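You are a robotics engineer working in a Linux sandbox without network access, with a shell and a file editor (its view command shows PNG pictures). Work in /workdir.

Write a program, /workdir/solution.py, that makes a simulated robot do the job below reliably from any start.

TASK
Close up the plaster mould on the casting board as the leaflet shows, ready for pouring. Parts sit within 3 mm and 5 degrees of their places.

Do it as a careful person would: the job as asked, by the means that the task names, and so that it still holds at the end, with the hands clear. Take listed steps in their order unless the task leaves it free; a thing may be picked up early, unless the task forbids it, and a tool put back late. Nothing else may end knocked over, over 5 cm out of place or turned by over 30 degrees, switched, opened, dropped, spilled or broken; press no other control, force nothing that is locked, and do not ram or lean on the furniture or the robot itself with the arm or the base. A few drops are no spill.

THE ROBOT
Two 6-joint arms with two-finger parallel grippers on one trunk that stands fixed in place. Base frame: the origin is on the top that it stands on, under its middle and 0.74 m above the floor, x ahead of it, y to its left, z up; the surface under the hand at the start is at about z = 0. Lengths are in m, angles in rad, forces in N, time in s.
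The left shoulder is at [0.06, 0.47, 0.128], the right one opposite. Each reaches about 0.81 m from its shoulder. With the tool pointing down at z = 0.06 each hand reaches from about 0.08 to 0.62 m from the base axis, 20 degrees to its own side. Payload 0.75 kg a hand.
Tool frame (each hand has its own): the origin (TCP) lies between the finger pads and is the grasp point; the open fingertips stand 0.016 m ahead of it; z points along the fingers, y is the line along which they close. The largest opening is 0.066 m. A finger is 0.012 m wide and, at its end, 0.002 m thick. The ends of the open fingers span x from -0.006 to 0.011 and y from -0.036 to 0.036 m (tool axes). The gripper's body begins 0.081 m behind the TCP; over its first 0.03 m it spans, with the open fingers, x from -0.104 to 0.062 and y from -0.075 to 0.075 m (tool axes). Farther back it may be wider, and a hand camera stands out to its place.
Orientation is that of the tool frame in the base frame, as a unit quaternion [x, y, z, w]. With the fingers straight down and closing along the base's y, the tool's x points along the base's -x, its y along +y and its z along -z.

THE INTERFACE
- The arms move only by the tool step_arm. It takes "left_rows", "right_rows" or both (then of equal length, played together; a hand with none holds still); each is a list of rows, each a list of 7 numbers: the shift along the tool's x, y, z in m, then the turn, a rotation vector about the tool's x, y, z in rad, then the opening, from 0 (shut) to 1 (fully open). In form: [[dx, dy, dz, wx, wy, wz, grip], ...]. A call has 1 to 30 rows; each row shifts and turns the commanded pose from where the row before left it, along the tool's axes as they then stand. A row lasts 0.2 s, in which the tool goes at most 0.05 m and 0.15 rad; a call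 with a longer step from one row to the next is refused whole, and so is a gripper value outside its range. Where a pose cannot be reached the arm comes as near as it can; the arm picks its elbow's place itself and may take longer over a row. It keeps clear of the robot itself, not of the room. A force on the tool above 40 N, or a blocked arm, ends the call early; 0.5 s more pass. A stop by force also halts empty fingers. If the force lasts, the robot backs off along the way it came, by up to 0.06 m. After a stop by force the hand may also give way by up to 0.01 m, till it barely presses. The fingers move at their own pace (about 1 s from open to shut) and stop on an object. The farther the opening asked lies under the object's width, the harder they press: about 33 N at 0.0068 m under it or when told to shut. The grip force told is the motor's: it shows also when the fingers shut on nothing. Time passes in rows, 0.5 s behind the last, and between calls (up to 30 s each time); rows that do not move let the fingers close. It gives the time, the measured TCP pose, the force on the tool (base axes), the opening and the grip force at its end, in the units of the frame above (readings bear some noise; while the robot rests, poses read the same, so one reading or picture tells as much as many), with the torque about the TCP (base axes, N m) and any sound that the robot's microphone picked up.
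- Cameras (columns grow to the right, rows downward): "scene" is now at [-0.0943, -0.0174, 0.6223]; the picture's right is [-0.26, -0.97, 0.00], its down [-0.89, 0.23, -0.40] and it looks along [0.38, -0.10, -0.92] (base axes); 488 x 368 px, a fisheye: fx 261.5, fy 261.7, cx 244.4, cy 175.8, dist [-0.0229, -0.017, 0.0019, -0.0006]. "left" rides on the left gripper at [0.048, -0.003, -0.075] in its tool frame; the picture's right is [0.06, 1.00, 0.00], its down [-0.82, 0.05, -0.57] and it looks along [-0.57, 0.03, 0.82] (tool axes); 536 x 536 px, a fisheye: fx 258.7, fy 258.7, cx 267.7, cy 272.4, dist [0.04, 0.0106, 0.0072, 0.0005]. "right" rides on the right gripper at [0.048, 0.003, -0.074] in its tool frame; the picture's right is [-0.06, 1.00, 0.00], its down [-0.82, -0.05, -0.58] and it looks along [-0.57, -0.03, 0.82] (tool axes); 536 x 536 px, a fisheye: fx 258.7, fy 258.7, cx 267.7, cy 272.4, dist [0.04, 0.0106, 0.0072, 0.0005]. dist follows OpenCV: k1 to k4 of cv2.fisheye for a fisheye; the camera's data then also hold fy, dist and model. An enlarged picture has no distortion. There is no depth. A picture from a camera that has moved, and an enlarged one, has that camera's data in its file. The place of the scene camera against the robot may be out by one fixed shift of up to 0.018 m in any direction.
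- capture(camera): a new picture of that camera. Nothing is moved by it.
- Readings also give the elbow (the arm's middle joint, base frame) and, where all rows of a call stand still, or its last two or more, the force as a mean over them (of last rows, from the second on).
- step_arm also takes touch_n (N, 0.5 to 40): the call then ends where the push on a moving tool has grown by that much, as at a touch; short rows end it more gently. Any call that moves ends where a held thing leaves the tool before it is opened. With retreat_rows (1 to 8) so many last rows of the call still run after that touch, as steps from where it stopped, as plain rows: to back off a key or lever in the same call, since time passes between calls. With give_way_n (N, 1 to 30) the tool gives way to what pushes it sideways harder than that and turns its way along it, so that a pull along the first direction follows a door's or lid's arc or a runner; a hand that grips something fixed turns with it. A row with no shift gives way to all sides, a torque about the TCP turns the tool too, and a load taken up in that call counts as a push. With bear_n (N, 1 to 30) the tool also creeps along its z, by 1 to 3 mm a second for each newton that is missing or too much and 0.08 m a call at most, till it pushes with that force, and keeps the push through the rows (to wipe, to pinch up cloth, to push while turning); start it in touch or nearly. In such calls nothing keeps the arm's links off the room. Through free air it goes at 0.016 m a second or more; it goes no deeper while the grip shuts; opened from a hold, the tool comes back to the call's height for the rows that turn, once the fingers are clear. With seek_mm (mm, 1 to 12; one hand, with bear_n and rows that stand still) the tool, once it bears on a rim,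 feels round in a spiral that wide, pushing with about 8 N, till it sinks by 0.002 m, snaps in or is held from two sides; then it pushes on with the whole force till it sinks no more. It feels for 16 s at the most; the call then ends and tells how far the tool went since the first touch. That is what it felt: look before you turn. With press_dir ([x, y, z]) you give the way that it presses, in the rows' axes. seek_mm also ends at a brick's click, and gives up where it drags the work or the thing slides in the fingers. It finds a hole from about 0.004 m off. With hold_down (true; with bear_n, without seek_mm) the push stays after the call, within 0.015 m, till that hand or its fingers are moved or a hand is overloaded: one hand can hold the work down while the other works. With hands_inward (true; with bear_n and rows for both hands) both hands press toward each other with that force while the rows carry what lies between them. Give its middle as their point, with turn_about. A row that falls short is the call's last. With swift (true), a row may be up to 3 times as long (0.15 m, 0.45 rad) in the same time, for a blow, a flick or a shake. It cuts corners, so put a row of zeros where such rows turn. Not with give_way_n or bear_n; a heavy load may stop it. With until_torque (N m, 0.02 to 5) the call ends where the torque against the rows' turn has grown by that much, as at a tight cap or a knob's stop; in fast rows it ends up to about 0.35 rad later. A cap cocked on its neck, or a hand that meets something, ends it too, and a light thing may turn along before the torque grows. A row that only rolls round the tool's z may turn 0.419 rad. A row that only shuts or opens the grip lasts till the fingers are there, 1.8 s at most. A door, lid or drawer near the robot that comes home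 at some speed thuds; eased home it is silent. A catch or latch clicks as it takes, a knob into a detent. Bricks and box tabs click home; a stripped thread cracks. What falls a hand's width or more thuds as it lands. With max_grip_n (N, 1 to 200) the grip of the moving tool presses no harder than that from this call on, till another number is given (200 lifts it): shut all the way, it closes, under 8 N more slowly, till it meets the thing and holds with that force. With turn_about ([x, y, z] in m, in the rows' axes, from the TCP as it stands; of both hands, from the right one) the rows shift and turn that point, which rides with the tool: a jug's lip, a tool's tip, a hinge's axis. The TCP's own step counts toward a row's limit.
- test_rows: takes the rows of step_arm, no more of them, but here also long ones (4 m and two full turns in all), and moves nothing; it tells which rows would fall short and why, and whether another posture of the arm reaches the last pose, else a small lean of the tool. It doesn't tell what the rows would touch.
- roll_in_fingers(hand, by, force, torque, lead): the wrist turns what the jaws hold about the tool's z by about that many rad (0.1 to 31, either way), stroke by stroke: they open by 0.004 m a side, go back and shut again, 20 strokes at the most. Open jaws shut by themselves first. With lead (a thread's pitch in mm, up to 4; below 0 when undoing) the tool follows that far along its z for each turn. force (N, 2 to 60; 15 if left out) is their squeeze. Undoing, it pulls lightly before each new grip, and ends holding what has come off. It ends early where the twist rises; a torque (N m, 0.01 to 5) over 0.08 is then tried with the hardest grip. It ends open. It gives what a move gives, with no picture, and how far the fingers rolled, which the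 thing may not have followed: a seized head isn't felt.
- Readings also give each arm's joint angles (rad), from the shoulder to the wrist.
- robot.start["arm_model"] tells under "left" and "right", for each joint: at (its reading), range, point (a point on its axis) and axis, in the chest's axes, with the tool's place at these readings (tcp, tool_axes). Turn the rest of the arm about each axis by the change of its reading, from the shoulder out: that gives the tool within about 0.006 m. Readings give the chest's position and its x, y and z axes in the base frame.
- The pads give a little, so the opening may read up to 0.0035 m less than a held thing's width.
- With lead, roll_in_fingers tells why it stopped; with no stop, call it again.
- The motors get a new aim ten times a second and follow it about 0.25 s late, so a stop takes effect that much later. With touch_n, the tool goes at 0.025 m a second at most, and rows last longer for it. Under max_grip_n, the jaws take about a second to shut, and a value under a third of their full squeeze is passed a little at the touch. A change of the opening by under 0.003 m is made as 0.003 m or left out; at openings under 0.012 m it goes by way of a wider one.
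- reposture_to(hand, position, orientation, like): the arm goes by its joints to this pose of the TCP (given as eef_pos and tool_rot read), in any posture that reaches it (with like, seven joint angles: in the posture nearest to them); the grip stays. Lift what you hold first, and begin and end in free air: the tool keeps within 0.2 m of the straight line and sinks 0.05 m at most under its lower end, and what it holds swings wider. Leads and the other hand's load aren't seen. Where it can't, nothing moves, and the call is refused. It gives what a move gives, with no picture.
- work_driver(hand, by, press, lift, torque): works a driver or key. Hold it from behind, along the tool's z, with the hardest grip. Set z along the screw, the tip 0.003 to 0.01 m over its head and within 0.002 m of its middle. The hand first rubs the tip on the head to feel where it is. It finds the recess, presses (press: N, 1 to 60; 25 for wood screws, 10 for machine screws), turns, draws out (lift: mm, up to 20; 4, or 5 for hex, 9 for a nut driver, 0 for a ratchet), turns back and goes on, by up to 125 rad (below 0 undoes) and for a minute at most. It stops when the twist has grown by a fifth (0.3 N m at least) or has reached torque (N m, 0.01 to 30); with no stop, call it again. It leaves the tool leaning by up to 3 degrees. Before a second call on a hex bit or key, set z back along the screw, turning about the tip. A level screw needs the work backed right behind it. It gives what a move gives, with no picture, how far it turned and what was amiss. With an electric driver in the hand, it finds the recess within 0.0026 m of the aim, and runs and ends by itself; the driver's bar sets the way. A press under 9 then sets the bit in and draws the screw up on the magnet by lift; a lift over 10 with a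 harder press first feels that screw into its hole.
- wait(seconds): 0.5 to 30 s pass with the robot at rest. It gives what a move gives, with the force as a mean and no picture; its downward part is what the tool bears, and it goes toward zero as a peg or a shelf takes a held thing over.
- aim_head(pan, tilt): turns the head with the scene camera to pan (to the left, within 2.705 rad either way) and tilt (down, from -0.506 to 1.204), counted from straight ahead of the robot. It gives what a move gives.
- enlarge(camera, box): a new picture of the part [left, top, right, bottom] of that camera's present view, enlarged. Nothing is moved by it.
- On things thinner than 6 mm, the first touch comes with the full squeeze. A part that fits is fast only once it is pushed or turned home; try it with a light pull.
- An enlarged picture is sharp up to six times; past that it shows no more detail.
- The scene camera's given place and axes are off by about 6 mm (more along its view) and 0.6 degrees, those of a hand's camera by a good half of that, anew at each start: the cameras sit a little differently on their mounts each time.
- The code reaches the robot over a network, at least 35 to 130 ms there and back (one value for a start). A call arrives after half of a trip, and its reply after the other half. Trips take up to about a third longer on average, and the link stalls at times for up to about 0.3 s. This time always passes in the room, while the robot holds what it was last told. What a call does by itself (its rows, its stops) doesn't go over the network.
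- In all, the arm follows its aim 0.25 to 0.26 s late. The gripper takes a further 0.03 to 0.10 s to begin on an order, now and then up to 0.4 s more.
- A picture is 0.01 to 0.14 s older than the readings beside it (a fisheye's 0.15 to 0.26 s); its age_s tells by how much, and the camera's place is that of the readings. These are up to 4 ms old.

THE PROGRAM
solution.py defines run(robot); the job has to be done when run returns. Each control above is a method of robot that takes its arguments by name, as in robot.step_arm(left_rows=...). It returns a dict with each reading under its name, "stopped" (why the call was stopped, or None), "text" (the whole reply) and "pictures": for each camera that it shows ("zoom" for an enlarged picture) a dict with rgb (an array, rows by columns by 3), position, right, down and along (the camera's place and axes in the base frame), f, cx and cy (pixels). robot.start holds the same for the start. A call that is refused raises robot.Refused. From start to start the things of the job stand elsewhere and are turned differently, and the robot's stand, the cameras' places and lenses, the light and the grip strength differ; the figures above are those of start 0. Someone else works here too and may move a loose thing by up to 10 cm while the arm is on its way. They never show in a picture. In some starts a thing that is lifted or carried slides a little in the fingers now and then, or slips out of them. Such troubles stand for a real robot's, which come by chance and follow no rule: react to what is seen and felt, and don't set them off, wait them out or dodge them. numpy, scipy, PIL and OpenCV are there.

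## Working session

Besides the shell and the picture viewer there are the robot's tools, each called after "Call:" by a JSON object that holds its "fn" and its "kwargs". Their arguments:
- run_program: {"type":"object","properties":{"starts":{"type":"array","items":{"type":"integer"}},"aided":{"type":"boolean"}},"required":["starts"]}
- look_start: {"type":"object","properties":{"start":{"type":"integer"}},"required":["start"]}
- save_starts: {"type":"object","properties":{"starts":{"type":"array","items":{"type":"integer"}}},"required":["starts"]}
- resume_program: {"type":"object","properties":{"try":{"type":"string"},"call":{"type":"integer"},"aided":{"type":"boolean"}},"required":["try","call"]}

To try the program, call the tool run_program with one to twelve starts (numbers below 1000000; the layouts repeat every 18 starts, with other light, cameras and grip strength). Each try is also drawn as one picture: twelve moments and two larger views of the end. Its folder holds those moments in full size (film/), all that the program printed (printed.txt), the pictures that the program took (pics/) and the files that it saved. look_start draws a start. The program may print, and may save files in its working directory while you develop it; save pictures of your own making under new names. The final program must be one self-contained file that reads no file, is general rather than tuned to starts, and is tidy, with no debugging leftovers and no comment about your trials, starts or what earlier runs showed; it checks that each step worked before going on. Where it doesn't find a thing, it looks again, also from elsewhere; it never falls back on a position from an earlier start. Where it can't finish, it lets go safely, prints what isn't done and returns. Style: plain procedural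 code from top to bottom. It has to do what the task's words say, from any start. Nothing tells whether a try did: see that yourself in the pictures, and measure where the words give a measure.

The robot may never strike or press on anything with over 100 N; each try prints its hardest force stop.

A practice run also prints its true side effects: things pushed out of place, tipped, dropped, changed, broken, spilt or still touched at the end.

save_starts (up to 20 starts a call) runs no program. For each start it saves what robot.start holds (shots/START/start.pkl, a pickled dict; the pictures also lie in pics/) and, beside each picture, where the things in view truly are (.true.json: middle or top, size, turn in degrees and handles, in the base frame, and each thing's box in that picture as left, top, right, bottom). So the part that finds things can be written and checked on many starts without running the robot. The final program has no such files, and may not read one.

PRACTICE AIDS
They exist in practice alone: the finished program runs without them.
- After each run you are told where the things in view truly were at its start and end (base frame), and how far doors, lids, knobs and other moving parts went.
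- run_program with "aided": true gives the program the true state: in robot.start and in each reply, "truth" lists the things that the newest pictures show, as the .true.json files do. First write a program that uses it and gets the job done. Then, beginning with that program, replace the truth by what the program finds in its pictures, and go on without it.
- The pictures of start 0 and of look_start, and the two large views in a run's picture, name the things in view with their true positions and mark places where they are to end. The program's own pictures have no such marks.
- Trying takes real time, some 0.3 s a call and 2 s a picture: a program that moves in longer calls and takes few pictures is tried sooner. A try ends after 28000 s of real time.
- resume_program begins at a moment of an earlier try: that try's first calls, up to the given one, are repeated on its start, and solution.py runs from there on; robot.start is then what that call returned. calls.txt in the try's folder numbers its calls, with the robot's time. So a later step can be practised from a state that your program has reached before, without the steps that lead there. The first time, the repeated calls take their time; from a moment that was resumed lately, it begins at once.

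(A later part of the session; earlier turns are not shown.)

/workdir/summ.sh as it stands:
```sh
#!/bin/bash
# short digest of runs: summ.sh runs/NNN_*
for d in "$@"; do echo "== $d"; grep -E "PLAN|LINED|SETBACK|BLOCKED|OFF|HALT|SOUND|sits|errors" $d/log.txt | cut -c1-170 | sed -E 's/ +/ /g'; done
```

Call:
{"fn": "run_program", "kwargs": {"starts": [12,13,14,15,16,17,2,4], "aided": true}}

```text
start 12: the program ran to its end; ended at 685 s after 591 calls; force stops 0; side effects: none; picture: runs/029_start12/film.png
truly, at the start (base frame, m): plaster foot piece middle [0.126, 0.163, 0.011], turned -97.0 degrees; mould half middle [0.163, -0.313, 0.039], turned 18.0 degrees; mould half middle [0.003, 0.121, 0.039], turned 138.0 degrees; red keeper frame middle [0.022, -0.269, 0.007], turned -49.0 degrees; pouring collar middle [0.06, 0.276, 0.013], turned 81.0 degrees; green cup sieve middle [0.147, 0.327, 0.017], turned 102.0 degrees; plaster mould leaflet middle [0.414, -0.159, 0.133], turned -96.0 degrees; slip-cast beaker middle [0.52, 0.44, 0.048], turned -90.0 degrees
truly, at the end (base frame, m): mould half middle [0.141, -0.07, 0.051], turned -90.0 degrees; mould half middle [0.141, -0.028, 0.051], turned 90.0 degrees; red keeper frame middle [0.141, -0.049, 0.059], turned -90.0 degrees; pouring collar middle [0.14, -0.05, 0.097], turned 96.0 degrees; green cup sieve middle [0.139, -0.05, 0.119], turned 148.0 degrees; slip-cast beaker middle [0.52, 0.44, 0.048], turned -90.0 degrees; plaster mould leaflet middle [0.414, -0.159, 0.133], turned -96.0 degrees
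The mould is closed up.

start 13: the program ran to its end; ended at 1058 s after 881 calls; force stops 0; side effects: none; picture: runs/029_start13/film.png
truly, at the start (base frame, m): plaster foot piece middle [0.247, 0.051, 0.011], turned 78.0 degrees; mould half middle [0.243, -0.158, 0.039], turned 32.0 degrees; mould half middle [0.248, 0.229, 0.039], turned 151.0 degrees; red keeper frame middle [0.07, -0.251, 0.007], turned 82.0 degrees; pouring collar middle [0.018, 0.151, 0.013], turned 69.0 degrees; green cup sieve middle [0.314, 0.382, 0.017], turned 97.0 degrees; slip-cast beaker middle [0.52, 0.49, 0.048], turned -90.0 degrees
truly, at the end (base frame, m): mould half middle [0.14, -0.02, 0.051], turned -90.0 degrees; mould half middle [0.14, 0.022, 0.051], turned 90.0 degrees; red keeper frame middle [0.14, 0.001, 0.059], turned -90.0 degrees; pouring collar middle [0.14, 0.0, 0.097], turned 70.0 degrees; green cup sieve middle [0.14, -0.001, 0.119], turned 97.0 degrees; slip-cast beaker middle [0.52, 0.49, 0.048], turned -90.0 degrees
Setback: the left half does not sit right.
Setback: the left half does not sit right.
The mould is closed up.

start 14: the program ran to its end; ended at 725 s after 620 calls; force stops 0; side effects: none; picture: runs/029_start14/film.png
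truly, at the start (base frame, m): plaster foot piece middle [0.086, 0.169, 0.011], turned -46.0 degrees; mould half middle [0.213, -0.264, 0.039], turned -11.0 degrees; mould half middle [0.189, 0.172, 0.039], turned -110.0 degrees; red keeper frame middle [0.073, -0.237, 0.007], turned 73.0 degrees; pouring collar middle [0.197, 0.44, 0.013], turned 109.0 degrees; green cup sieve middle [0.127, 0.29, 0.017], turned -9.0 degrees; slip-cast beaker middle [0.52, 0.49, 0.048], turned -90.0 degrees; plaster mould leaflet middle [0.432, 0.08, 0.133], turned -104.0 degrees
truly, at the end (base frame, m): mould half middle [0.14, -0.021, 0.051], turned -90.0 degrees; mould half middle [0.14, 0.021, 0.051], turned 90.0 degrees; red keeper frame middle [0.14, 0.0, 0.059], turned 90.0 degrees; pouring collar middle [0.139, 0.0, 0.097], turned 124.0 degrees; green cup sieve middle [0.139, -0.001, 0.119], turned 6.0 degrees; slip-cast beaker middle [0.52, 0.49, 0.048], turned -90.0 degrees; plaster mould leaflet middle [0.432, 0.08, 0.133], turned -104.0 degrees
Setback: the foot is not where it was.
The mould is closed up.

start 15: the program ran to its end; ended at 683 s after 563 calls; force stops 0; side effects: none; picture: runs/029_start15/film.png
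truly, at the start (base frame, m): plaster foot piece middle [0.099, 0.335, 0.011], turned 27.0 degrees; mould half middle [0.211, -0.187, 0.039], turned -28.0 degrees; mould half middle [0.234, 0.142, 0.039], turned -126.0 degrees; red keeper frame middle [0.064, -0.229, 0.007], turned 83.0 degrees; pouring collar middle [0.04, 0.135, 0.013], turned 70.0 degrees; green cup sieve middle [0.321, 0.339, 0.017], turned -118.0 degrees; slip-cast beaker middle [0.52, 0.49, 0.048], turned -90.0 degrees; plaster mould leaflet middle [0.42, -0.06, 0.133], turned -90.0 degrees
truly, at the end (base frame, m): mould half middle [0.139, -0.022, 0.051], turned -91.0 degrees; mould half middle [0.14, 0.021, 0.051], turned 89.0 degrees; red keeper frame middle [0.14, 0.0, 0.059], turned -91.0 degrees; pouring collar middle [0.139, 0.0, 0.097], turned 69.0 degrees; green cup sieve middle [0.139, 0.0, 0.119], turned -89.0 degrees; slip-cast beaker middle [0.52, 0.49, 0.048], turned -90.0 degrees
The mould is closed up.

start 16: the program ran to its end; ended at 654 s after 576 calls; force stops 0; side effects: none; picture: runs/029_start16/film.png
truly, at the start (base frame, m): plaster foot piece middle [0.005, 0.136, 0.011], turned -103.0 degrees; mould half middle [0.156, -0.289, 0.039], turned -83.0 degrees; mould half middle [0.155, 0.24, 0.039], turned 22.0 degrees; red keeper frame middle [0.015, -0.193, 0.007], turned 99.0 degrees; pouring collar middle [0.064, 0.254, 0.013], turned -4.0 degrees; green cup sieve middle [0.312, 0.334, 0.017], turned 84.0 degrees; slip-cast beaker middle [0.52, 0.49, 0.048], turned -90.0 degrees; plaster mould leaflet middle [0.435, 0.02, 0.133], turned -102.0 degrees
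truly, at the end (base frame, m): mould half middle [0.14, -0.021, 0.051], turned -89.0 degrees; mould half middle [0.139, 0.022, 0.051], turned 91.0 degrees; red keeper frame middle [0.14, 0.0, 0.059], turned 91.0 degrees; pouring collar middle [0.14, 0.0, 0.097], turned -13.0 degrees; green cup sieve middle [0.14, 0.0, 0.119], turned 79.0 degrees; slip-cast beaker middle [0.52, 0.49, 0.048], turned -90.0 degrees
Setback: the sieve is not where it was.
The mould is closed up.

start 17: the program ran to its end; ended at 671 s after 594 calls; force stops 0; side effects: none; picture: runs/029_start17/film.png
truly, at the start (base frame, m): plaster foot piece middle [0.004, 0.128, 0.011], turned -83.0 degrees; mould half middle [0.275, -0.266, 0.039], turned 122.0 degrees; mould half middle [0.128, 0.179, 0.039], turned -84.0 degrees; red keeper frame middle [0.049, -0.205, 0.007], turned 161.0 degrees; pouring collar middle [0.238, 0.158, 0.013], turned -29.0 degrees; green cup sieve middle [0.1, 0.312, 0.017], turned -61.0 degrees; slip-cast beaker middle [0.52, 0.49, 0.048], turned -90.0 degrees; plaster mould leaflet middle [0.401, 0.065, 0.133], turned -90.0 degrees
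truly, at the end (base frame, m): mould half middle [0.14, -0.021, 0.051], turned -91.0 degrees; mould half middle [0.14, 0.021, 0.051], turned 89.0 degrees; red keeper frame middle [0.141, 0.0, 0.059], turned 89.0 degrees; pouring collar middle [0.14, 0.0, 0.097], turned 46.0 degrees; green cup sieve middle [0.141, 0.0, 0.119], turned 13.0 degrees; slip-cast beaker middle [0.52, 0.49, 0.048], turned -90.0 degrees
Setback: the left half is not where it was.
Setback: the left arm was stopped: out of reach.
The mould is closed up.

start 2: the program ran to its end; ended at 587 s after 510 calls; force stops 0; side effects: none; picture: runs/029_start2/film.png
truly, at the start (base frame, m): plaster foot piece middle [0.248, -0.128, 0.011], turned 100.0 degrees; mould half middle [0.296, -0.292, 0.039], turned 110.0 degrees; mould half middle [0.248, 0.037, 0.039], turned 12.0 degrees; red keeper frame middle [0.114, -0.268, 0.007], turned 49.0 degrees; pouring collar middle [0.143, 0.208, 0.013], turned 15.0 degrees; green cup sieve middle [0.247, 0.193, 0.017], turned -176.0 degrees; plaster mould leaflet middle [0.417, 0.115, 0.133], turned -95.0 degrees; slip-cast beaker middle [0.52, 0.49, 0.048], turned -90.0 degrees
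truly, at the end (base frame, m): mould half middle [0.14, -0.021, 0.051], turned -90.0 degrees; mould half middle [0.14, 0.021, 0.051], turned 90.0 degrees; red keeper frame middle [0.141, 0.001, 0.059], turned -90.0 degrees; pouring collar middle [0.141, -0.001, 0.097], turned 14.0 degrees; green cup sieve middle [0.141, -0.001, 0.119], turned -101.0 degrees; slip-cast beaker middle [0.52, 0.49, 0.048], turned -90.0 degrees; plaster mould leaflet middle [0.417, 0.115, 0.133], turned -95.0 degrees
The mould is closed up.

start 4: the program ran to its end; ended at 653 s after 544 calls; force stops 0; side effects: none; picture: runs/029_start4/film.png
truly, at the start (base frame, m): plaster foot piece middle [0.282, 0.087, 0.011], turned -97.0 degrees; mould half middle [0.249, -0.194, 0.039], turned 7.0 degrees; mould half middle [0.24, 0.248, 0.039], turned 104.0 degrees; red keeper frame middle [0.068, -0.295, 0.007], turned 146.0 degrees; pouring collar middle [0.105, 0.23, 0.013], turned 78.0 degrees; green cup sieve middle [0.256, 0.004, 0.017], turned 96.0 degrees; slip-cast beaker middle [0.52, 0.49, 0.048], turned -90.0 degrees; plaster mould leaflet middle [0.445, -0.021, 0.133], turned -97.0 degrees
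truly, at the end (base frame, m): mould half middle [0.14, -0.021, 0.051], turned -90.0 degrees; mould half middle [0.14, 0.021, 0.051], turned 90.0 degrees; red keeper frame middle [0.14, 0.0, 0.059], turned 90.0 degrees; pouring collar middle [0.139, 0.0, 0.097], turned 78.0 degrees; green cup sieve middle [0.139, 0.0, 0.119], turned 21.0 degrees; slip-cast beaker middle [0.52, 0.49, 0.048], turned -90.0 degrees
The mould is closed up.
```

```bash
cd /workdir; ./summ.sh runs/029_start13 runs/029_start17
```

```text
== runs/029_start13
[54 77s 57] errors left [15.7 1.4 0.7 0.2 -0.3 -0.1] [-0.32 0.03 0.15 0.52 0.8 0.92] [-4.3 0.5 7.4 0.2 0.2 0. ] 0.38
[101 162s 97] errors right [ 7.8 4.1 1.2 -0.2 -0.2 -0.1] [-0.24 0.01 0.13 -0.42 0.41 1.61] [ 2. 2.7 -6.1 0.1 0.2 0. ] 0.38
[106 168s 101] PLAN foot True left 3.48 [ -3.6 3.6 19.6 -7.1 -17.1 -44.6] [0.1497 0.0022] [0. 0. 1.]
[148 230s 127] LINED foot [-0.1 0.8 2.2 0.3 -0. 0.6]
[161 243s 132] sits foot 0.7 -0.4 0.3
[166 251s 136] PLAN left half True left 3.67 [ 29.5 -5.4 76.1 15.7 -15.7 89. ] [0.1497 0.0022] [0. 0. 1.]
[204 292s 154] LINED left half [ 0.3 0.4 1.6 -0.1 -0. 0.2]
[229 316s 165] sits left half 1.2 -0.4 0.2
[231 324s 167] sits left half 1.2 -0.4 0.2
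[234 324s 169] PLAN right half True right 3.69 [ 29.5 5.4 76.1 -15.7 -15.7 -89. ] [0.1497 0.0022] [0. 0. 1.]
[275 374s 191] LINED right half [-0.1 -0.2 1.4 -0.4 -0.5 -0.3]
[299 397s 202] sits right half 0.4 -0.3 0.4
[301 405s 204] sits left half 2.3 -1.0 0.5
[301 405s 204] sits left half 2.3 -1.0 0.5
[304 405s 206] PLAN left half True left 1.3 [29.5 -4.3 76.3 9.4 -9.4 89.6] [0.1497 0.0022] [0. 0. 1.]
[342 446s 228] LINED left half [ 0.2 -0.1 3.3 -0.1 -0.4 -0.2]
[366 469s 238] sits left half 2.1 -0.4 0.4
[366 469s 238] SETBACK the left half does not sit right
[371 476s 242] PLAN left half True left 0.89 [ 29.5 0.6 77.3 9.4 9.4 -89.6] [0.1497 0.0022] [0. 0. 1.]
[411 521s 262] LINED left half [-0.5 -0. 2.8 -0.3 0.1 0.1]
[437 546s 273] sits left half 2.3 -0.4 0.6
[437 546s 273] SETBACK the left half does not sit right
[443 556s 278] PLAN left half False left 4.08 [ 29.5 -5.4 76.1 15.7 -15.7 89. ] [0.199 0.18 ] [0. 0. 1.]
[489 613s 301] PLAN left half True left 2.07 [29.5 -4.3 76.3 9.4 -9.4 89.6] [0.1497 0.0022] [0. 0. 1.]
[529 659s 323] LINED left half [-0. 0.4 2.6 -0.1 0.3 0.7]
[557 686s 335] sits left half 0.7 -0.3 0.6
[559 693s 336] sits left half 0.7 -0.3 0.6
[562 693s 338] PLAN right half True right 3.65 [ 29.5 5.4 76.1 -15.7 -15.7 -89. ] [0.1497 0.0022] [0. 0. 1.]
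[603 738s 359] LINED right half [-0. -0.2 3.2 0. -0.5 0.3]
[628 761s 369] sits right half 0.8 -0.5 0.6
[630 769s 370] sits left half 1.4 -0.9 0.5
[630 769s 370] sits right half 0.8 -0.5 0.6
[633 769s 374] PLAN frame False right 5.43 [ 2.5 -49.6 18.5 0. 0. 180. ] [ 0.1 -0.24] [0. 0. 1.]
[679 824s 393] sits left half 1.4 -0.9 0.5
[679 824s 393] sits right half 0.8 -0.5 0.6
[682 824s 396] PLAN frame True right 2.68 [ 67.4 0. 18. -43.5 -0. -174.7] [0.1494 0.0025] [0. 0. 1.]
[721 874s 417] LINED frame [ 1.2 0.2 3.2 0.2 -0.2 0.1]
[721 874s 417] OFF
[738 890s 426] LINED frame [ 0. 0.2 2.8 -0.1 0.4 -0.4]
[764 915s 439] sits frame 1.3 -0.5 0.6
[769 922s 443] PLAN collar True left 2.52 [ 7.9 2.1 23.4 -63.5 -8.4 -153.3] [0.1494 0.0036] [0. 0. 1.]
[810 970s 464] LINED collar [ 0.2 -0.4 3.4 -0.3 0.2 -0.2]
[822 981s 470] sits collar 0.4 -0.6 0.1
[828 991s 476] PLAN sieve True left 3.46 [ 4.5 2.6 29.1 -23.5 -6.3 -148.4] [0.1494 0.0025] [0. 0. 1.]
[867 1037s 495] LINED sieve [ 0.3 -0.1 2.4 -0.3 0. 0.2]
[879 1050s 501] sits sieve 0.3 -1.0 0.3
== runs/029_start17
[56 71s 58] errors left [ 0.5 -21.5 0. 0.1 0.6 -0.1] [-0.15 -0.83 -0.29 -0.2 -1.97 0.18] [ 0.9 -0.5 0.1 0.4 0.1 -0. ] 0.45
[100 142s 97] errors right [ -7.4 -20. 2.3 -0.3 0. -0. ] [-0.01 -0.04 0.28 -0.43 -4.17 0.67] [ 2.7 1. -4.3 -0.2 -0. -0.1] 0.47
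[107 148s 110] PLAN left half False left 5.87 [ 29.5 3.7 76.3 -6.3 -6.3 -89.8] [0.1459 0.1944] [0. 0. 1.]
[111 162s 114] SETBACK the left half is not where it was
[120 169s 126] PLAN foot True left 1.16 [ 4.4 1.2 20.5 -5.9 44.7 14.2] [ 0.1467 -0.0203] [0. 0. 1.]
[164 219s 147] LINED foot [-0.1 -1.1 3.1 -0.5 -0.3 -0.4]
[180 234s 154] sits foot 0.6 0.3 0.7
[188 244s 159] PLAN left half True left 2.18 [ 29.5 1.2 77. 6.3 6.3 -89.8] [ 0.1467 -0.0203] [0. 0. 1.]
[225 290s 180] HALT None ["left hand out of reach, approached as far as the arm can: row 1 (row 1: the arm would meet the robot's body; short by 0.012 m and 0.035 rad)"]
[225 290s 180] SETBACK the left arm was stopped: out of reach
[251 321s 196] PLAN left half True left 3.71 [ 29.5 -5.4 76.1 15.7 -15.7 89. ] [ 0.1467 -0.0203] [0. 0. 1.]
[291 360s 217] LINED left half [ 0.1 0.2 3. 0. -0.2 -0.2]
[317 383s 228] sits left half 0.3 0.1 0.8
[319 390s 229] sits left half 0.3 0.1 0.8
[325 390s 233] PLAN right half True right 3.51 [ 29.5 0.1 77.6 -12.6 12.6 89.4] [ 0.1467 -0.0203] [0. 0. 1.]
[365 435s 254] LINED right half [ 0.3 0.3 3.3 0.2 0.4 -0.3]
[390 456s 263] sits right half 1.0 -1.0 0.5
[393 467s 266] sits left half 1.6 -1.2 0.8
[393 467s 266] sits right half 1.0 -1.0 0.5
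[399 467s 269] PLAN frame True right 3.09 [-65.9 0. 18.7 0. -16. -0. ] [ 0.1464 -0.02 ] [0. 0. 1.]
[437 509s 289] LINED frame [-0.1 -0.4 3.4 -0.1 0. -0.4]
[470 536s 303] sits frame 0.9 -0.5 1.1
[478 544s 311] PLAN collar True left 3.63 [ 2.6 -4.5 26.1 18.8 -10.9 118.8] [ 0.1471 -0.02 ] [0. 0. 1.]
[520 589s 333] LINED collar [-0.1 0.5 2.3 0.8 -0.3 0.5]
[532 601s 340] sits collar 0.6 -0.7 0.2
[540 609s 346] PLAN sieve True left 3.63 [ 2.6 -4.5 29.1 18.8 -10.9 118.8] [ 0.1471 -0.02 ] [0. 0. 1.]
[580 652s 365] LINED sieve [ 0.2 0.1 2.9 -0.1 0.2 0.4]
[592 663s 371] sits sieve 0.7 -1.6 0.3
```

View /workdir/runs/029_start13/film.png

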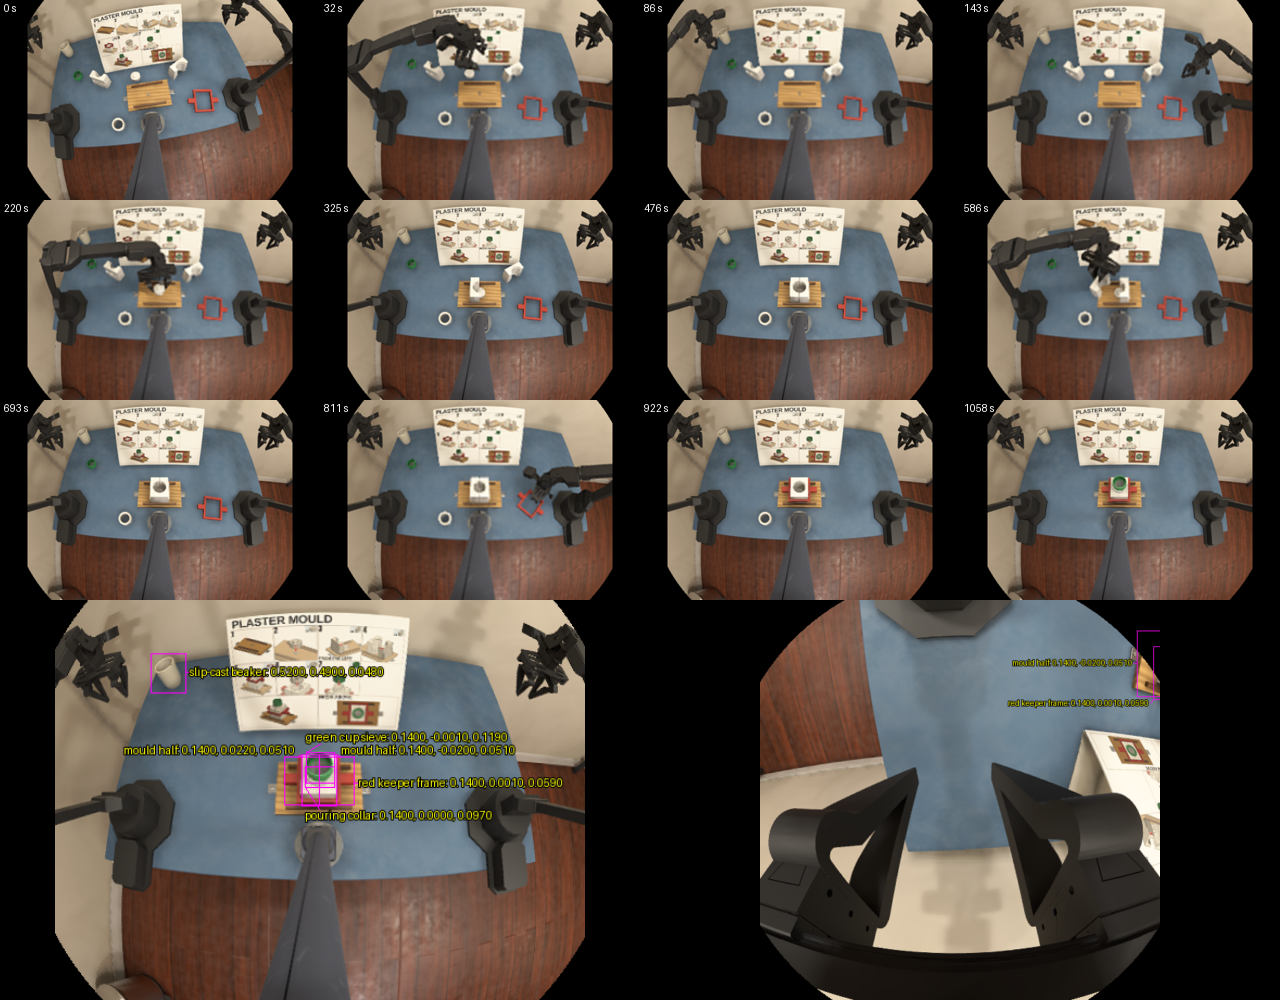

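```bash
cd /workdir; awk '{n=substr($1,2)+0} n>=200 && n<=370' runs/029_start13/log.txt | grep -vE "travel|chi|still|recognise" | cut -c1-150 | sed -E 's/ +/ /g'
```

```text
[200 289s 153] ease 1 1 [-0.1 0.6 4.7 -0.1 0.1 -0. ] 0.0 [0.8, -2.6, 0.1]
[201 290s 153] ease 1 0 [ 0.6 -0.3 4.2 -0.2 -0.1 -0. ] 1.3 [0.6, -0.4, 0.2]
[202 290s 153] ease 1 0 [ 0.4 -0.6 3.4 -0.3 -0.1 0.1] 2.1 [0.7, -1.4, 1.0]
[203 291s 154] ease 1 0 [ 0.6 -0.7 1.5 -0.3 -0.1 0.1] 1.1 [0.4, -1.2, 0.1]
[204 292s 154] ease 1 0 [ 0.3 0.4 -1.4 -0.1 -0. 0.2] 0.5 [1.1, -2.2, 0.6]
[204 292s 154] LINED left half [ 0.3 0.4 1.6 -0.1 -0. 0.2]
[204 292s 154] truth left half [0.14 0.031 0.023] 90 tilt 0 err [10.2 1.6 0. 0.1 -0. -0.2]
[205 293s 155] ease 1 0 [ 0. 1. 4.5 -0.1 -0.1 0.3] 0.9 [0.4, -1.9, 1.4]
[206 294s 155] ease 1 0 [-0. -0. 2.4 -0.1 -0. 0.2] 0.4 [0.1, -0.8, 0.4]
[207 295s 155] ease 1 0 [-0. -0.1 0.7 -0.1 -0. 0.2] 0.2 [0.6, 0.3, -0.1]
[208 296s 156] ease 1 0 [-0. 0. -0.1 -0.1 -0. 0.1] 0.1 [0.2, -0.6, 0.7]
[209 297s 156] ease 1 0 [ 0.1 -0.6 1.5 -0.2 -0. 0.1] 0.0 [1.3, -1.0, 0.1]
[210 297s 157] ease 1 0 [-0.2 -0.2 0.1 -0.2 -0. 0.2] 0.0 [1.0, -1.2, 1.0]
[211 298s 157] ease 1 1 [ 0. 29.1 0.4 0.1 0.1 0. ] 0.9 [-3.5, 7.6, -2.9]
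[212 299s 157] ease 1 0 [ 0.3 25.9 1.4 -0.1 0.1 -0.1] 0.5 [-2.1, 8.0, -2.9]
[213 300s 158] ease 1 0 [-0.1 23.7 1.2 -0.1 0.1 -0.3] 0.2 [-2.4, 7.3, -2.8]
[214 301s 158] ease 1 0 [ 0.3 21.6 0.6 -0.1 0.1 -0.3] 0.1 [-2.3, 8.5, -3.1]
[215 302s 159] ease 1 0 [-0.1 18.5 1.5 -0.2 0.1 -0.3] 0.1 [-1.5, 7.9, -3.4]
[216 302s 159] ease 1 0 [ 0.5 16.2 0.1 -0.1 0.1 -0.3] 0.0 [-2.4, 7.4, -3.1]
[217 303s 159] ease 1 0 [ 0.1 13.7 0.9 -0.2 0.1 -0.3] 0.0 [-2.7, 8.2, -3.3]
[218 304s 160] ease 1 0 [-0. 11. 0.3 -0.1 0.1 -0.3] 0.0 [-3.1, 8.0, -2.3]
[219 305s 160] ease 1 0 [ 0. 8.5 1.1 -0.1 0.2 -0.3] 0.0 [-1.7, 8.5, -3.0]
[220 306s 160] ease 1 0 [ 0.3 6.4 0.4 -0.1 0.2 -0.3] 0.0 [-2.5, 8.5, -3.0]
[221 307s 161] ease 1 0 [-0.1 4.3 0.1 -0.1 0.2 -0.3] 0.0 [-2.6, 8.0, -2.7]
[222 308s 161] ease 1 0 [-0.1 0.5 -0. -0.1 0.2 -0.3] 0.0 [-2.6, 8.8, -3.4]
[223 308s 162] ease 1 0 [-0.1 0.2 0.1 -0.1 0.2 -0.4] 0.5 [-3.4, 8.3, -3.2]
[229 316s 165] sight 37 ['board'] 0.88 367 [ 0.3 -0.5 0.1 0.1 0. 0. ] col 0.74
[229 316s 165] sight 38 ['foot'] 0.82 93 [-0.1 -0. -0.2 0. 0. 0. ] col 0.97
[229 316s 165] inspect foot [ -0.3 -0.7 11.3 0. 0.3 -119.8]
[229 316s 165] sight 39 ['left half'] 0.96 257 [-0.5 0.3 -2.2 -0.5 -0.2 0.2] col 0.9
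[229 316s 165] placed left half [-0.3 1.2 11.6 0. 0.2 90.1]
[229 316s 165] truth left half [0.14 0.001 0.012] 90 tilt 0 err [ 9.3 2.4 -0.4 -0.1 0.1 -0.2]
[229 316s 165] sits left half 1.2 -0.4 0.2
[231 324s 167] sits left half 1.2 -0.4 0.2
[234 324s 169] PLAN right half True right 3.69 [ 29.5 5.4 76.1 -15.7 -15.7 -89. ] [0.1497 0.0022] [0. 0. 1.]
[238 334s 172] sight 40 ['right half'] 0.98 256 [-3.3 1.1 -0.3 -0.2 0.2 0.1] col 0.93
[238 334s 172] truth right half [ 0.2252 -0.1691 0. ] 32 tilt 0 err [ 8. 1.9 -0.2 -0.2 0.2 -0.2]
[240 336s 172] ease 1 1 [-5.2 7.2 21.5 -0. 0.3 0.6] 0.9 [1.6, 7.5, 0.2]
[241 336s 172] ease 1 1 [-4.1 4.7 16. -0.2 0.3 0.6] 0.5 [-0.1, 1.1, 2.1]
[242 337s 173] ease 1 0 [-2. 3.8 11.9 -0. 0.3 0.6] 0.2 [-0.2, 0.0, 1.8]
[243 338s 173] ease 1 0 [-2. 2.3 7.1 0. 0.2 0.6] 0.1 [0.3, 0.2, 3.0]
[244 339s 173] ease 1 0 [-0.5 0.6 3.1 -0. 0.3 0.6] 0.1 [0.9, 0.2, 3.1]
[245 340s 173] ease 1 0 [ 0.7 -0. 0.4 0. 0.2 0.5] 0.0 [-1.1, 0.4, 2.4]
[247 341s 174] sight 41 ['right half'] 0.99 266 [ 0.3 0.3 0.2 -0.1 -0. -0. ] col 0.93
[247 341s 174] truth right half [ 0.2252 -0.1691 0. ] 32 tilt 0 err [ 8.3 2.1 0. -0.3 0.2 -0.2]
[248 342s 175] ease 1 0 [-4.4 7.5 21.1 0.1 0.2 0.6] 0.0 [-0.1, 1.2, 2.6]
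[249 343s 175] ease 1 0 [-3. 5.2 16.8 0.1 0.2 0.6] 0.0 [-0.3, 0.2, 2.7]
[250 344s 175] ease 1 0 [-1.9 3. 12.1 0.1 0.2 0.6] 0.0 [-1.0, 0.6, 1.8]
[251 345s 175] ease 1 0 [-0.8 2.5 7.3 0.1 0.2 0.7] 0.0 [-0.9, 0.4, 2.5]
[252 346s 176] ease 1 0 [-1. 0.6 2.3 0.1 0.3 0.6] 0.0 [-0.6, 1.3, 3.0]
[253 347s 176] ease 1 0 [0.5 0.1 0. 0.1 0.2 0.6] 0.0 [-0.1, 1.1, 2.5]
[254 348s 176] gripped right half 0.0143 [-1.3 1.7 2.1 0.4 -0.3 -0.4]
[258 352s 179] sight 42 ['right half'] 0.98 165 [ 0.6 -0.4 -0. -0. 0.2 3.4] col 0.86
[258 352s 179] truth right half [ 0.2268 -0.171 0.02 ] 35 tilt 0 err [ 8. 2.1 0.5 -0.4 0.3 -0.1]
[263 363s 184] sight 43 ['right half'] 0.97 164 [ 0. -0.1 -0.1 -0.1 -0.2 0.1] col 0.93
[263 363s 184] truth right half [ 0.144 -0.031 0.042] -90 tilt 1 err [ 9.6 2.7 -0.1 -0.2 -0.3 0.1]
[263 363s 185] sight 44 ['board', 'foot', 'left half'] 0.85 368 [ 0.7 0.7 0.6 -0. 0.1 0.1] col 0.1
[263 363s 185] sight 45 ['foot'] 0.83 77 [ 0. 0.1 0.1 -0.1 -0.1 -0. ] col 0.86
[263 363s 185] inspect foot [ -0.3 -0.7 11.3 0. 0.3 -119.8]
[263 363s 185] sight 46 ['left half'] 0.91 162 [ 0.1 0. 0.3 0.4 -0.1 -0.3] col 0.96
[263 363s 185] inspect left half [-0.2 1.5 11.7 0.3 -0.2 89.8]
[264 365s 185] ease 1 1 [ 2. -0.2 6.4 -0.2 -0.5 -0. ] 0.0 [1.9, 0.7, 0.3]
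[265 366s 186] ease 1 0 [ 1.4 -0.4 3.9 -0.2 -0.6 -0.2] 0.0 [1.4, 0.9, 0.1]
[266 366s 186] ease 1 0 [ 0.4 -0.3 1. -0.1 -0.6 -0.3] 0.0 [1.0, 0.0, 1.0]
[267 367s 187] ease 1 0 [-0.2 0.1 0.3 -0.1 -0.6 -0.2] 0.0 [0.0, 0.4, -0.9]
[269 368s 188] sight 47 ['right half'] 0.97 164 [ 0. -0.1 -0. -0. -0.2 0.1] col 0.92
[269 368s 188] truth right half [ 0.14 -0.03 0.033] -90 tilt 1 err [10.6 2.6 0.1 -0.1 -0.5 -0.4]
[269 368s 188] sight 48 ['board', 'foot', 'left half'] 0.88 355 [ 0.7 0.2 0.9 0.1 0. -0.1] col 0.12
[269 368s 188] sight 49 ['foot'] 0.8 66 [-0.1 0.3 0. -0.1 -0.1 -0. ] col 0.87
[269 368s 188] inspect foot [ -0.3 -0.7 11.3 0. 0.3 -119.8]
[269 368s 188] sight 50 ['left half'] 0.94 164 [ 0. -0.1 -0.1 -0.1 -0. -0.1] col 0.95
[269 368s 188] inspect left half [-0.2 1.4 11.7 0.2 -0.2 89.7]
[270 370s 189] ease 1 0 [ 0.5 0.5 5.9 -0.2 -0.5 -0.1] 0.0 [0.6, 0.2, 0.6]
[271 371s 190] ease 1 0 [ 0.1 0. 4.5 -0.3 -0.5 -0.2] 0.0 [0.6, -0.1, 0.5]
[272 372s 190] ease 1 0 [ 0.3 0.4 3.5 -0.3 -0.5 -0.3] 0.7 [0.3, 0.1, 0.6]
[273 373s 190] ease 1 0 [-0.1 -0.3 1.9 -0.4 -0.5 -0.3] 0.4 [0.9, 0.8, 0.5]
[274 374s 191] ease 1 0 [ 0.1 0.1 0.4 -0.4 -0.5 -0.3] 0.2 [-0.2, 1.0, 0.7]
[275 374s 191] ease 1 0 [-0.1 -0.2 -1.6 -0.4 -0.5 -0.3] 0.1 [0.0, 0.8, 0.8]
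[275 374s 191] LINED right half [-0.1 -0.2 1.4 -0.4 -0.5 -0.3]
[275 374s 191] truth right half [ 0.139 -0.031 0.023] -90 tilt 1 err [11.1 3.4 0.7 -0.3 -0.5 -0.8]
[276 375s 191] ease 1 0 [ 0.3 0.4 3.6 -0.3 -0.5 -0.3] 0.0 [0.4, 0.5, 0.5]
[277 376s 192] ease 1 0 [-0.4 -0.2 2. -0.4 -0.5 -0.3] 0.0 [1.1, 1.2, -0.2]
[278 377s 192] ease 1 0 [-0.5 -0.5 1.2 -0.4 -0.5 -0.3] 0.7 [1.6, 0.5, 0.3]
[279 378s 192] ease 1 0 [-0.4 -0.3 -0.6 -0.4 -0.5 -0.3] 0.4 [0.0, 0.7, 0.3]
[280 379s 193] ease 1 0 [-0.3 -0.2 1.1 -0.4 -0.5 -0.2] 0.0 [0.9, 0.7, 0.7]
[281 380s 193] ease 1 0 [-0.1 0. -0.4 -0.4 -0.5 -0.2] 0.0 [0.4, -0.2, 0.6]
[282 380s 194] ease 1 1 [ -0. -27.1 0. -0.5 -0.2 -0. ] 0.0 [-2.5, -6.8, -2.8]
[283 381s 194] ease 1 0 [ 0.1 -24.3 1.1 -0.3 -0.2 0. ] 0.0 [-3.5, -6.9, -2.3]
[284 382s 194] ease 1 0 [ -0.5 -21.8 1.5 -0.3 -0.2 0.3] 0.0 [-0.6, -5.3, -2.1]
[285 383s 195] ease 1 0 [ -0.8 -19.4 1. -0.3 -0.5 0.2] 0.0 [-2.2, -7.8, -3.7]
[286 384s 195] ease 1 0 [ -0.5 -16.1 1.2 -0.2 -0.5 0.1] 0.0 [-2.8, -7.9, -3.7]
[287 385s 196] ease 1 0 [ -0.2 -13.3 0.5 -0.2 -0.5 0.1] 0.0 [-2.3, -6.9, -3.2]
[288 386s 196] ease 1 0 [ 0.3 -11.2 0.1 -0.2 -0.5 0.1] 0.0 [-3.0, -6.8, -1.7]
[289 386s 196] ease 1 0 [-0.4 -8.9 0.4 -0.3 -0.5 0.2] 0.0 [-1.7, -7.6, -2.5]
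[290 387s 197] ease 1 0 [ 0.6 -5.8 0.5 -0.3 -0.5 0.3] 0.0 [-2.2, -8.1, -2.9]
[291 388s 197] ease 1 0 [-0.1 -3.9 0.5 -0.3 -0.5 0.3] 0.0 [-2.3, -8.7, -3.0]
[292 389s 198] ease 1 0 [ 0.5 -1.9 -0.7 -0.3 -0.5 0.1] 0.0 [-2.2, -7.8, -2.3]
[293 390s 198] ease 1 0 [ 0.1 0.4 0.4 -0.2 -0.5 0.1] 0.0 [-2.4, -6.8, -2.9]
[299 397s 201] sight 51 ['board'] 0.89 261 [ 0.3 0.2 0. 0.1 0.1 -0. ] col 0.75
[299 397s 201] sight 52 ['foot'] 0.6 46 [ 0.2 0.5 -0.1 -0.1 0. 0. ] col 0.55
[299 397s 201] inspect foot [ -0.3 -0.7 11.3 0. 0.3 -119.8]
[299 397s 201] sight 53 ['left half'] 0.92 190 [-0.1 0.8 -0.6 0.1 0.3 0.4] col 0.69
[299 397s 201] inspect left half [-0.4 2.2 11. 0.6 0. 90.1]
[299 397s 202] sight 54 ['right half'] 0.99 265 [-0.3 0.1 -3.1 0.3 0.2 0. ] col 0.87
[299 397s 202] placed right half [ -0.2 -0.4 11.7 0.1 -0.3 -89.8]
[299 397s 202] truth right half [0.14 0.001 0.012] 90 tilt 0 err [ 9.5 0.8 -0.3 -0.4 0.2 179.9]
[299 397s 202] sits right half 0.4 -0.3 0.4
[301 405s 204] sits left half 2.3 -1.0 0.5
[301 405s 204] sits left half 2.3 -1.0 0.5
[304 405s 206] PLAN left half True left 1.3 [29.5 -4.3 76.3 9.4 -9.4 89.6] [0.1497 0.0022] [0. 0. 1.]
[307 413s 211] sight 55 ['left half'] 0.94 254 [ 0.2 -0.6 0.7 -0.1 -0.3 0. ] col 0.88
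[307 413s 211] truth left half [0.14 0.001 0.012] 90 tilt 0 err [ 9.6 2.7 -0.2 0.2 0.1 -0.2]
[309 415s 211] ease 1 1 [ 5.3 -0.8 23.5 0.1 0.2 0.5] 0.0 [1.5, -1.1, 2.0]
[310 416s 212] ease 1 0 [ 4.3 0. 18.6 0.3 0.2 0.4] 0.0 [0.8, -1.0, 3.0]
[311 417s 212] ease 1 0 [ 3.6 -0.8 13.9 0.3 0.2 0.4] 0.0 [0.1, -1.3, 2.7]
[312 418s 212] ease 1 0 [2.1 0.5 8. 0.4 0.2 0.3] 0.0 [0.2, -1.5, 2.3]
[313 419s 212] ease 1 0 [ 1.7 -0.2 4.1 0.3 0.2 0.4] 0.0 [1.2, -1.0, 3.6]
[314 420s 212] ease 1 0 [0.1 0.2 0.2 0.3 0.2 0.3] 0.0 [-0.3, -2.8, 2.9]
[316 421s 214] sight 56 ['left half'] 0.93 249 [-0. -0.4 -0. -0.1 -0. 0. ] col 0.93
[316 421s 214] truth left half [0.14 0.001 0.012] 90 tilt 0 err [ 9.6 2.3 -0.1 0.1 0.1 -0.2]
[317 422s 214] ease 1 0 [ 5.2 0.4 22.4 0.4 0.2 0.3] 0.0 [0.2, -1.2, 2.6]
[318 423s 214] ease 1 0 [ 2.4 -0.4 17.5 0.4 0.2 0.2] 0.0 [1.0, -1.2, 2.6]
[319 424s 214] ease 1 0 [ 2.3 -0.1 13. 0.4 0.2 0.2] 0.0 [1.1, -1.9, 2.6]
[320 425s 215] ease 1 0 [2. 0.5 7.3 0.4 0.2 0.4] 0.0 [0.7, -0.8, 2.2]
[321 426s 215] ease 1 0 [ 1.5 -0.5 2.3 0.4 0.2 0.4] 0.0 [0.2, -2.0, 3.1]
[322 426s 215] ease 1 0 [-0.3 0.3 -0.4 0.4 0.2 0.3] 0.0 [0.8, -3.0, 2.2]
[323 428s 216] gripped left half 0.0135 [ 0.6 -0.2 0.7 -0.4 -0.2 -0.3]
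[327 432s 218] sight 57 ['left half'] 0.95 142 [-0.4 0.2 0.1 -0.2 0.2 -0.3] col 0.79
[327 432s 218] truth left half [0.138 0.003 0.03 ] 90 tilt 0 err [ 9.5 2. 0.6 -0. 0.4 -0.7]
[330 434s 221] sight 58 ['left half'] 0.95 144 [ 0.1 0.1 -0. 0.1 -0.2 0. ] col 0.82
[330 434s 221] truth left half [0.142 0.031 0.044] 90 tilt 0 err [10.2 1.3 0.4 0. 0.1 -0.4]
[330 434s 222] sight 59 ['board', 'foot'] 0.92 209 [ 0.1 0. -0.1 0.1 -0. -0. ] col 0.29
[330 434s 222] sight 60 ['foot'] 0.82 79 [ 0. 0.1 0.2 0. -0. -0. ] col 0.82
[330 434s 222] inspect foot [ -0.3 -0.7 11.3 0. 0.3 -119.8]
[331 436s 223] ease 1 1 [ 2.3 -0.5 10.8 -0.2 -0.3 -0.1] 0.9 [1.0, -0.9, 0.8]
[332 437s 223] ease 1 0 [ 0.8 0.2 7.3 -0.2 -0.4 -0.1] 0.4 [1.4, -2.2, 0.8]
[333 438s 223] ease 1 0 [ 1.1 -0.3 5.2 -0.2 -0.4 -0.2] 1.4 [0.1, -1.7, 1.3]
[334 439s 224] ease 1 0 [ 0.3 0.4 1.8 -0.2 -0.5 -0.2] 0.7 [1.1, -0.7, 0.3]
[335 440s 224] ease 1 0 [ 0.3 0.1 -0. -0.2 -0.5 -0.2] 0.3 [0.5, -1.4, 0.9]
[337 441s 226] sight 61 ['left half'] 0.99 150 [ 0.1 0.1 -0.2 0.2 -0.1 0. ] col 0.74
[337 441s 226] truth left half [0.141 0.031 0.031] 90 tilt 1 err [10. 1.7 1. -0.1 -0.5 -0.5]
[337 441s 226] sight 62 ['board', 'foot'] 0.92 195 [ 0.1 -0.1 0.1 0. -0.1 -0. ] col 0.42
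[337 441s 226] sight 63 ['foot'] 0.89 84 [-0. 0.1 0.2 -0. -0.2 -0. ] col 0.76
[337 441s 226] inspect foot [ -0.2 -0.6 11.5 0.2 0.2 -119.8]
[338 442s 227] ease 1 0 [ 1. 0.5 5.8 -0.1 -0.4 -0.2] 0.0 [0.2, -0.6, 0.0]
[339 443s 227] ease 1 0 [ 0.1 -0.2 4.4 -0.1 -0.4 -0.2] 0.0 [1.0, -0.5, 0.8]
[340 444s 227] ease 1 0 [ 0.2 -0. 2.6 -0.1 -0.4 -0.2] 0.0 [0.9, -1.4, 0.4]
[341 445s 228] ease 1 0 [-0.1 -0.1 1. -0.1 -0.4 -0.2] 0.0 [-0.4, -1.1, 0.0]
[342 446s 228] ease 1 0 [ 0.2 -0.1 0.3 -0.1 -0.4 -0.2] 0.3 [0.9, -1.2, 0.5]
[342 446s 228] LINED left half [ 0.2 -0.1 3.3 -0.1 -0.4 -0.2]
[342 446s 228] truth left half [0.14 0.031 0.024] 90 tilt 1 err [10.3 1. 0.8 -0.1 -0.5 -0.6]
[343 446s 228] ease 1 0 [ 0. -0.1 5. -0.1 -0.4 -0.2] 0.0 [0.0, -0.7, 0.9]
[344 447s 229] ease 1 0 [-0.3 0.5 3. -0.2 -0.4 -0.2] 0.0 [0.3, -1.2, 0.7]
[345 448s 229] ease 1 0 [-0.4 0.3 2.1 -0.2 -0.4 -0.2] 0.6 [0.5, -1.0, 0.1]
[346 449s 229] ease 1 0 [-0.6 0.8 -0.1 -0. -0.3 -0.2] 0.3 [0.2, 0.9, -0.2]
[347 450s 230] ease 1 0 [-0.2 -0. 1.2 -0.1 -0.3 -0.1] 0.0 [-0.2, -0.4, 1.2]
[348 451s 230] ease 1 0 [-0.3 -0.5 -0.1 -0.1 -0.3 -0.1] 0.0 [0.2, -0.6, 0.4]
[349 452s 231] ease 1 1 [-0.2 28.2 0.6 0.1 -0.2 -0.3] 0.6 [-3.5, 7.1, -2.8]
[350 452s 231] ease 1 0 [ 0.3 25.9 0.4 0.1 -0.2 -0.4] 0.3 [-2.4, 7.5, -2.7]
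[351 453s 231] ease 1 0 [ 0.6 22.5 1.2 0.1 -0.2 -0.4] 0.1 [-2.0, 8.3, -2.5]
[352 454s 232] ease 1 0 [ 0.4 20.4 0.9 0.1 -0.2 -0.6] 0.1 [-1.7, 7.7, -2.3]
[353 455s 232] ease 1 0 [ 0.4 18.4 0.6 0.2 -0. -0.7] 0.0 [-1.9, 7.6, -3.1]
[354 456s 233] ease 1 0 [-0.8 15.1 1.5 0. -0. -0.8] 0.0 [-2.9, 7.4, -3.2]
[355 457s 233] ease 1 0 [-0.4 13.4 0. 0.2 -0. -0.8] 0.0 [-0.6, 7.1, -2.8]
[356 458s 233] ease 1 0 [ 0.1 9.8 0.6 -0.2 -0.2 -0.9] 0.0 [-2.3, 8.6, -3.0]
[357 459s 234] ease 1 0 [-0.5 6.7 1.5 -0.3 -0.2 -0.9] 0.0 [-2.3, 8.4, -2.6]
[358 460s 234] ease 1 0 [ 0.1 4.4 0.2 -0.3 -0.2 -0.8] 0.0 [-2.1, 8.3, -3.2]
[359 460s 234] ease 1 0 [-0.2 2.3 -0.6 -0.3 -0.2 -0.8] 0.0 [-1.9, 8.7, -3.2]
[360 461s 235] ease 1 0 [-0. -0.3 0.1 -0.3 -0.2 -0.8] 0.0 [-2.5, 8.4, -3.8]
[366 469s 238] sight 64 ['board'] 0.9 312 [ 0.1 -0.2 0.3 0.1 -0. 0. ] col 0.73
[366 469s 238] sight 65 ['foot'] 0.62 48 [-0.1 0.1 -0.2 -0. 0. 0. ] col 0.44
[366 469s 238] inspect foot [ -0.2 -0.6 11.5 0.2 0.2 -119.8]
[366 469s 238] sight 66 ['left half'] 0.93 249 [-0.2 0.9 -2. -0.2 0. 0.1] col 0.9
[366 469s 238] placed left half [ 0.6 2. 11.6 -0.2 -0.2 89.7]
[366 469s 238] truth left half [0.14 0.002 0.012] 90 tilt 0 err [10.3 2.2 -0.4 -0.1 -0.3 -0.6]
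[366 469s 238] sits left half 2.1 -0.4 0.4
[366 469s 238] SETBACK the left half does not sit right
```

```bash
cd /workdir; cat > q1.py <<'E'
import sys,re,glob
for d in sys.argv[1:]:
    L=open(d+'/log.txt').read().split('\n'); last=None; sg=None
    for i,l in enumerate(L):
        l=re.sub(r' +',' ',l)
        if ' ease ' in l: last=l
        if ' sight ' in l: sg=l
        if 'placed' in l and 'half' in l:
            f=lambda s: re.findall(r'\[([^\]]*)\]',s)
            t=re.sub(r' +',' ',L[i+1])
            print(d[5:],l.split()[4],'| ease',f(last)[1].split()[:3],'| sight',f(sg)[2].split()[:3],'| placed',f(l)[1].split()[:3],'| truth',f(t)[1] if 'truth' in t else '')
E
python3 q1.py runs/029_* | tr -d "'"
```

```text
029_start12 left | ease [0.3, 0.4, 0.2] | sight [-0.1, 1.1, -2.6] | placed [1., 0.5, 11.8] | truth  0.141 -0.049 0.012
029_start12 right | ease [-0.3, -0.4, -0.5] | sight [-1., -0.6, -2.3] | placed [-0.2, -0.3, 11.6] | truth  0.141 -0.049 0.012
029_start13 left | ease [-0.1, 0.2, 0.1] | sight [-0.5, 0.3, -2.2] | placed [-0.3, 1.2, 11.6] | truth 0.14 0.001 0.012
029_start13 right | ease [0.1, 0.4, 0.4] | sight [-0.3, 0.1, -3.1] | placed [-0.2, -0.4, 11.7] | truth 0.14 0.001 0.012
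029_start13 left | ease [-0., -0.3, 0.1] | sight [-0.2, 0.9, -2.] | placed [0.6, 2., 11.6] | truth 0.14 0.002 0.012
029_start13 left | ease [0.3, 0.3, 0.2] | sight [-0.4, 0.4, -2.4] | placed [-0.7, 2.2, 11.6] | truth 0.1396 0.002 0.012 
029_start13 left | ease [-0.2, -0.3, 0.] | sight [-0.4, -0.3, -2.] | placed [-0.2, 0.6, 11.7] | truth 0.1404 0.001 0.012 
029_start13 right | ease [0., 0.3, -0.5] | sight [-0.7, -0.4, -2.8] | placed [-0.4, -0.7, 11.5] | truth 0.1404 0.001 0.012 
029_start14 left | ease [0.2, -0.6, 0.] | sight [-1.4, 0.4, -1.2] | placed [-0.6, -0.6, 11.9] | truth 0.14 0. 0.012
029_start14 right | ease [-0.1, 0., -0.6] | sight [-0.8, -1., -2.] | placed [-0.5, -0.4, 11.9] | truth 0.14 0. 0.012
029_start15 left | ease [0., 0.1, -0.3] | sight [-0.7, 0.4, -1.7] | placed [-0.6, -0.1, 11.9] | truth 0.139 0. 0.012
029_start15 right | ease [0.1, 0.1, -0.5] | sight [-1.1, -1., -1.9] | placed [-0.4, -0.1, 11.9] | truth 0.139 0. 0.012
029_start16 left | ease [0.3, -0.4, 0.2] | sight [-1.2, 0.4, -1.2] | placed [-0.2, -1.7, 11.9] | truth  0.1396 -0.001 0.012 
029_start16 right | ease [-0.1, 0.5, 0.2] | sight [-1., -0.3, -1.8] | placed [-0.5, 0.1, 12.1] | truth 0.14 0. 0.012
029_start17 left | ease [0.1, -0.3, -0.5] | sight [-0.9, 0.4, -0.3] | placed [-0.2, 0.1, 12.1] | truth 0.1396 0. 0.012 
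029_start17 right | ease [-0., -0., -0.2] | sight [-0.1, -0.5, -2.5] | placed [-0.2, -1., 11.] | truth  0.14 -0.001 0.012
029_start2 left | ease [-0.3, 0.3, -0.1] | sight [-0.6, -0.8, -0.9] | placed [-0.6, -0.9, 11.5] | truth  0.14 -0.001 0.012
029_start2 right | ease [-0.1, -0.3, -0.5] | sight [-0.5, -0.5, -2.5] | placed [-0.4, -1.1, 11.7] | truth 0.14 0. 0.012
029_start4 left | ease [0.3, 0.3, -0.1] | sight [-1.1, 0.7, -1.7] | placed [-0.5, 0.2, 11.9] | truth 0.139 0.001 0.012
029_start4 right | ease [0.2, 0.4, -0.8] | sight [-0.8, -1.3, -1.6] | placed [-0.4, -1.3, 11.7] | truth  0.139 -0.002 0.012
```

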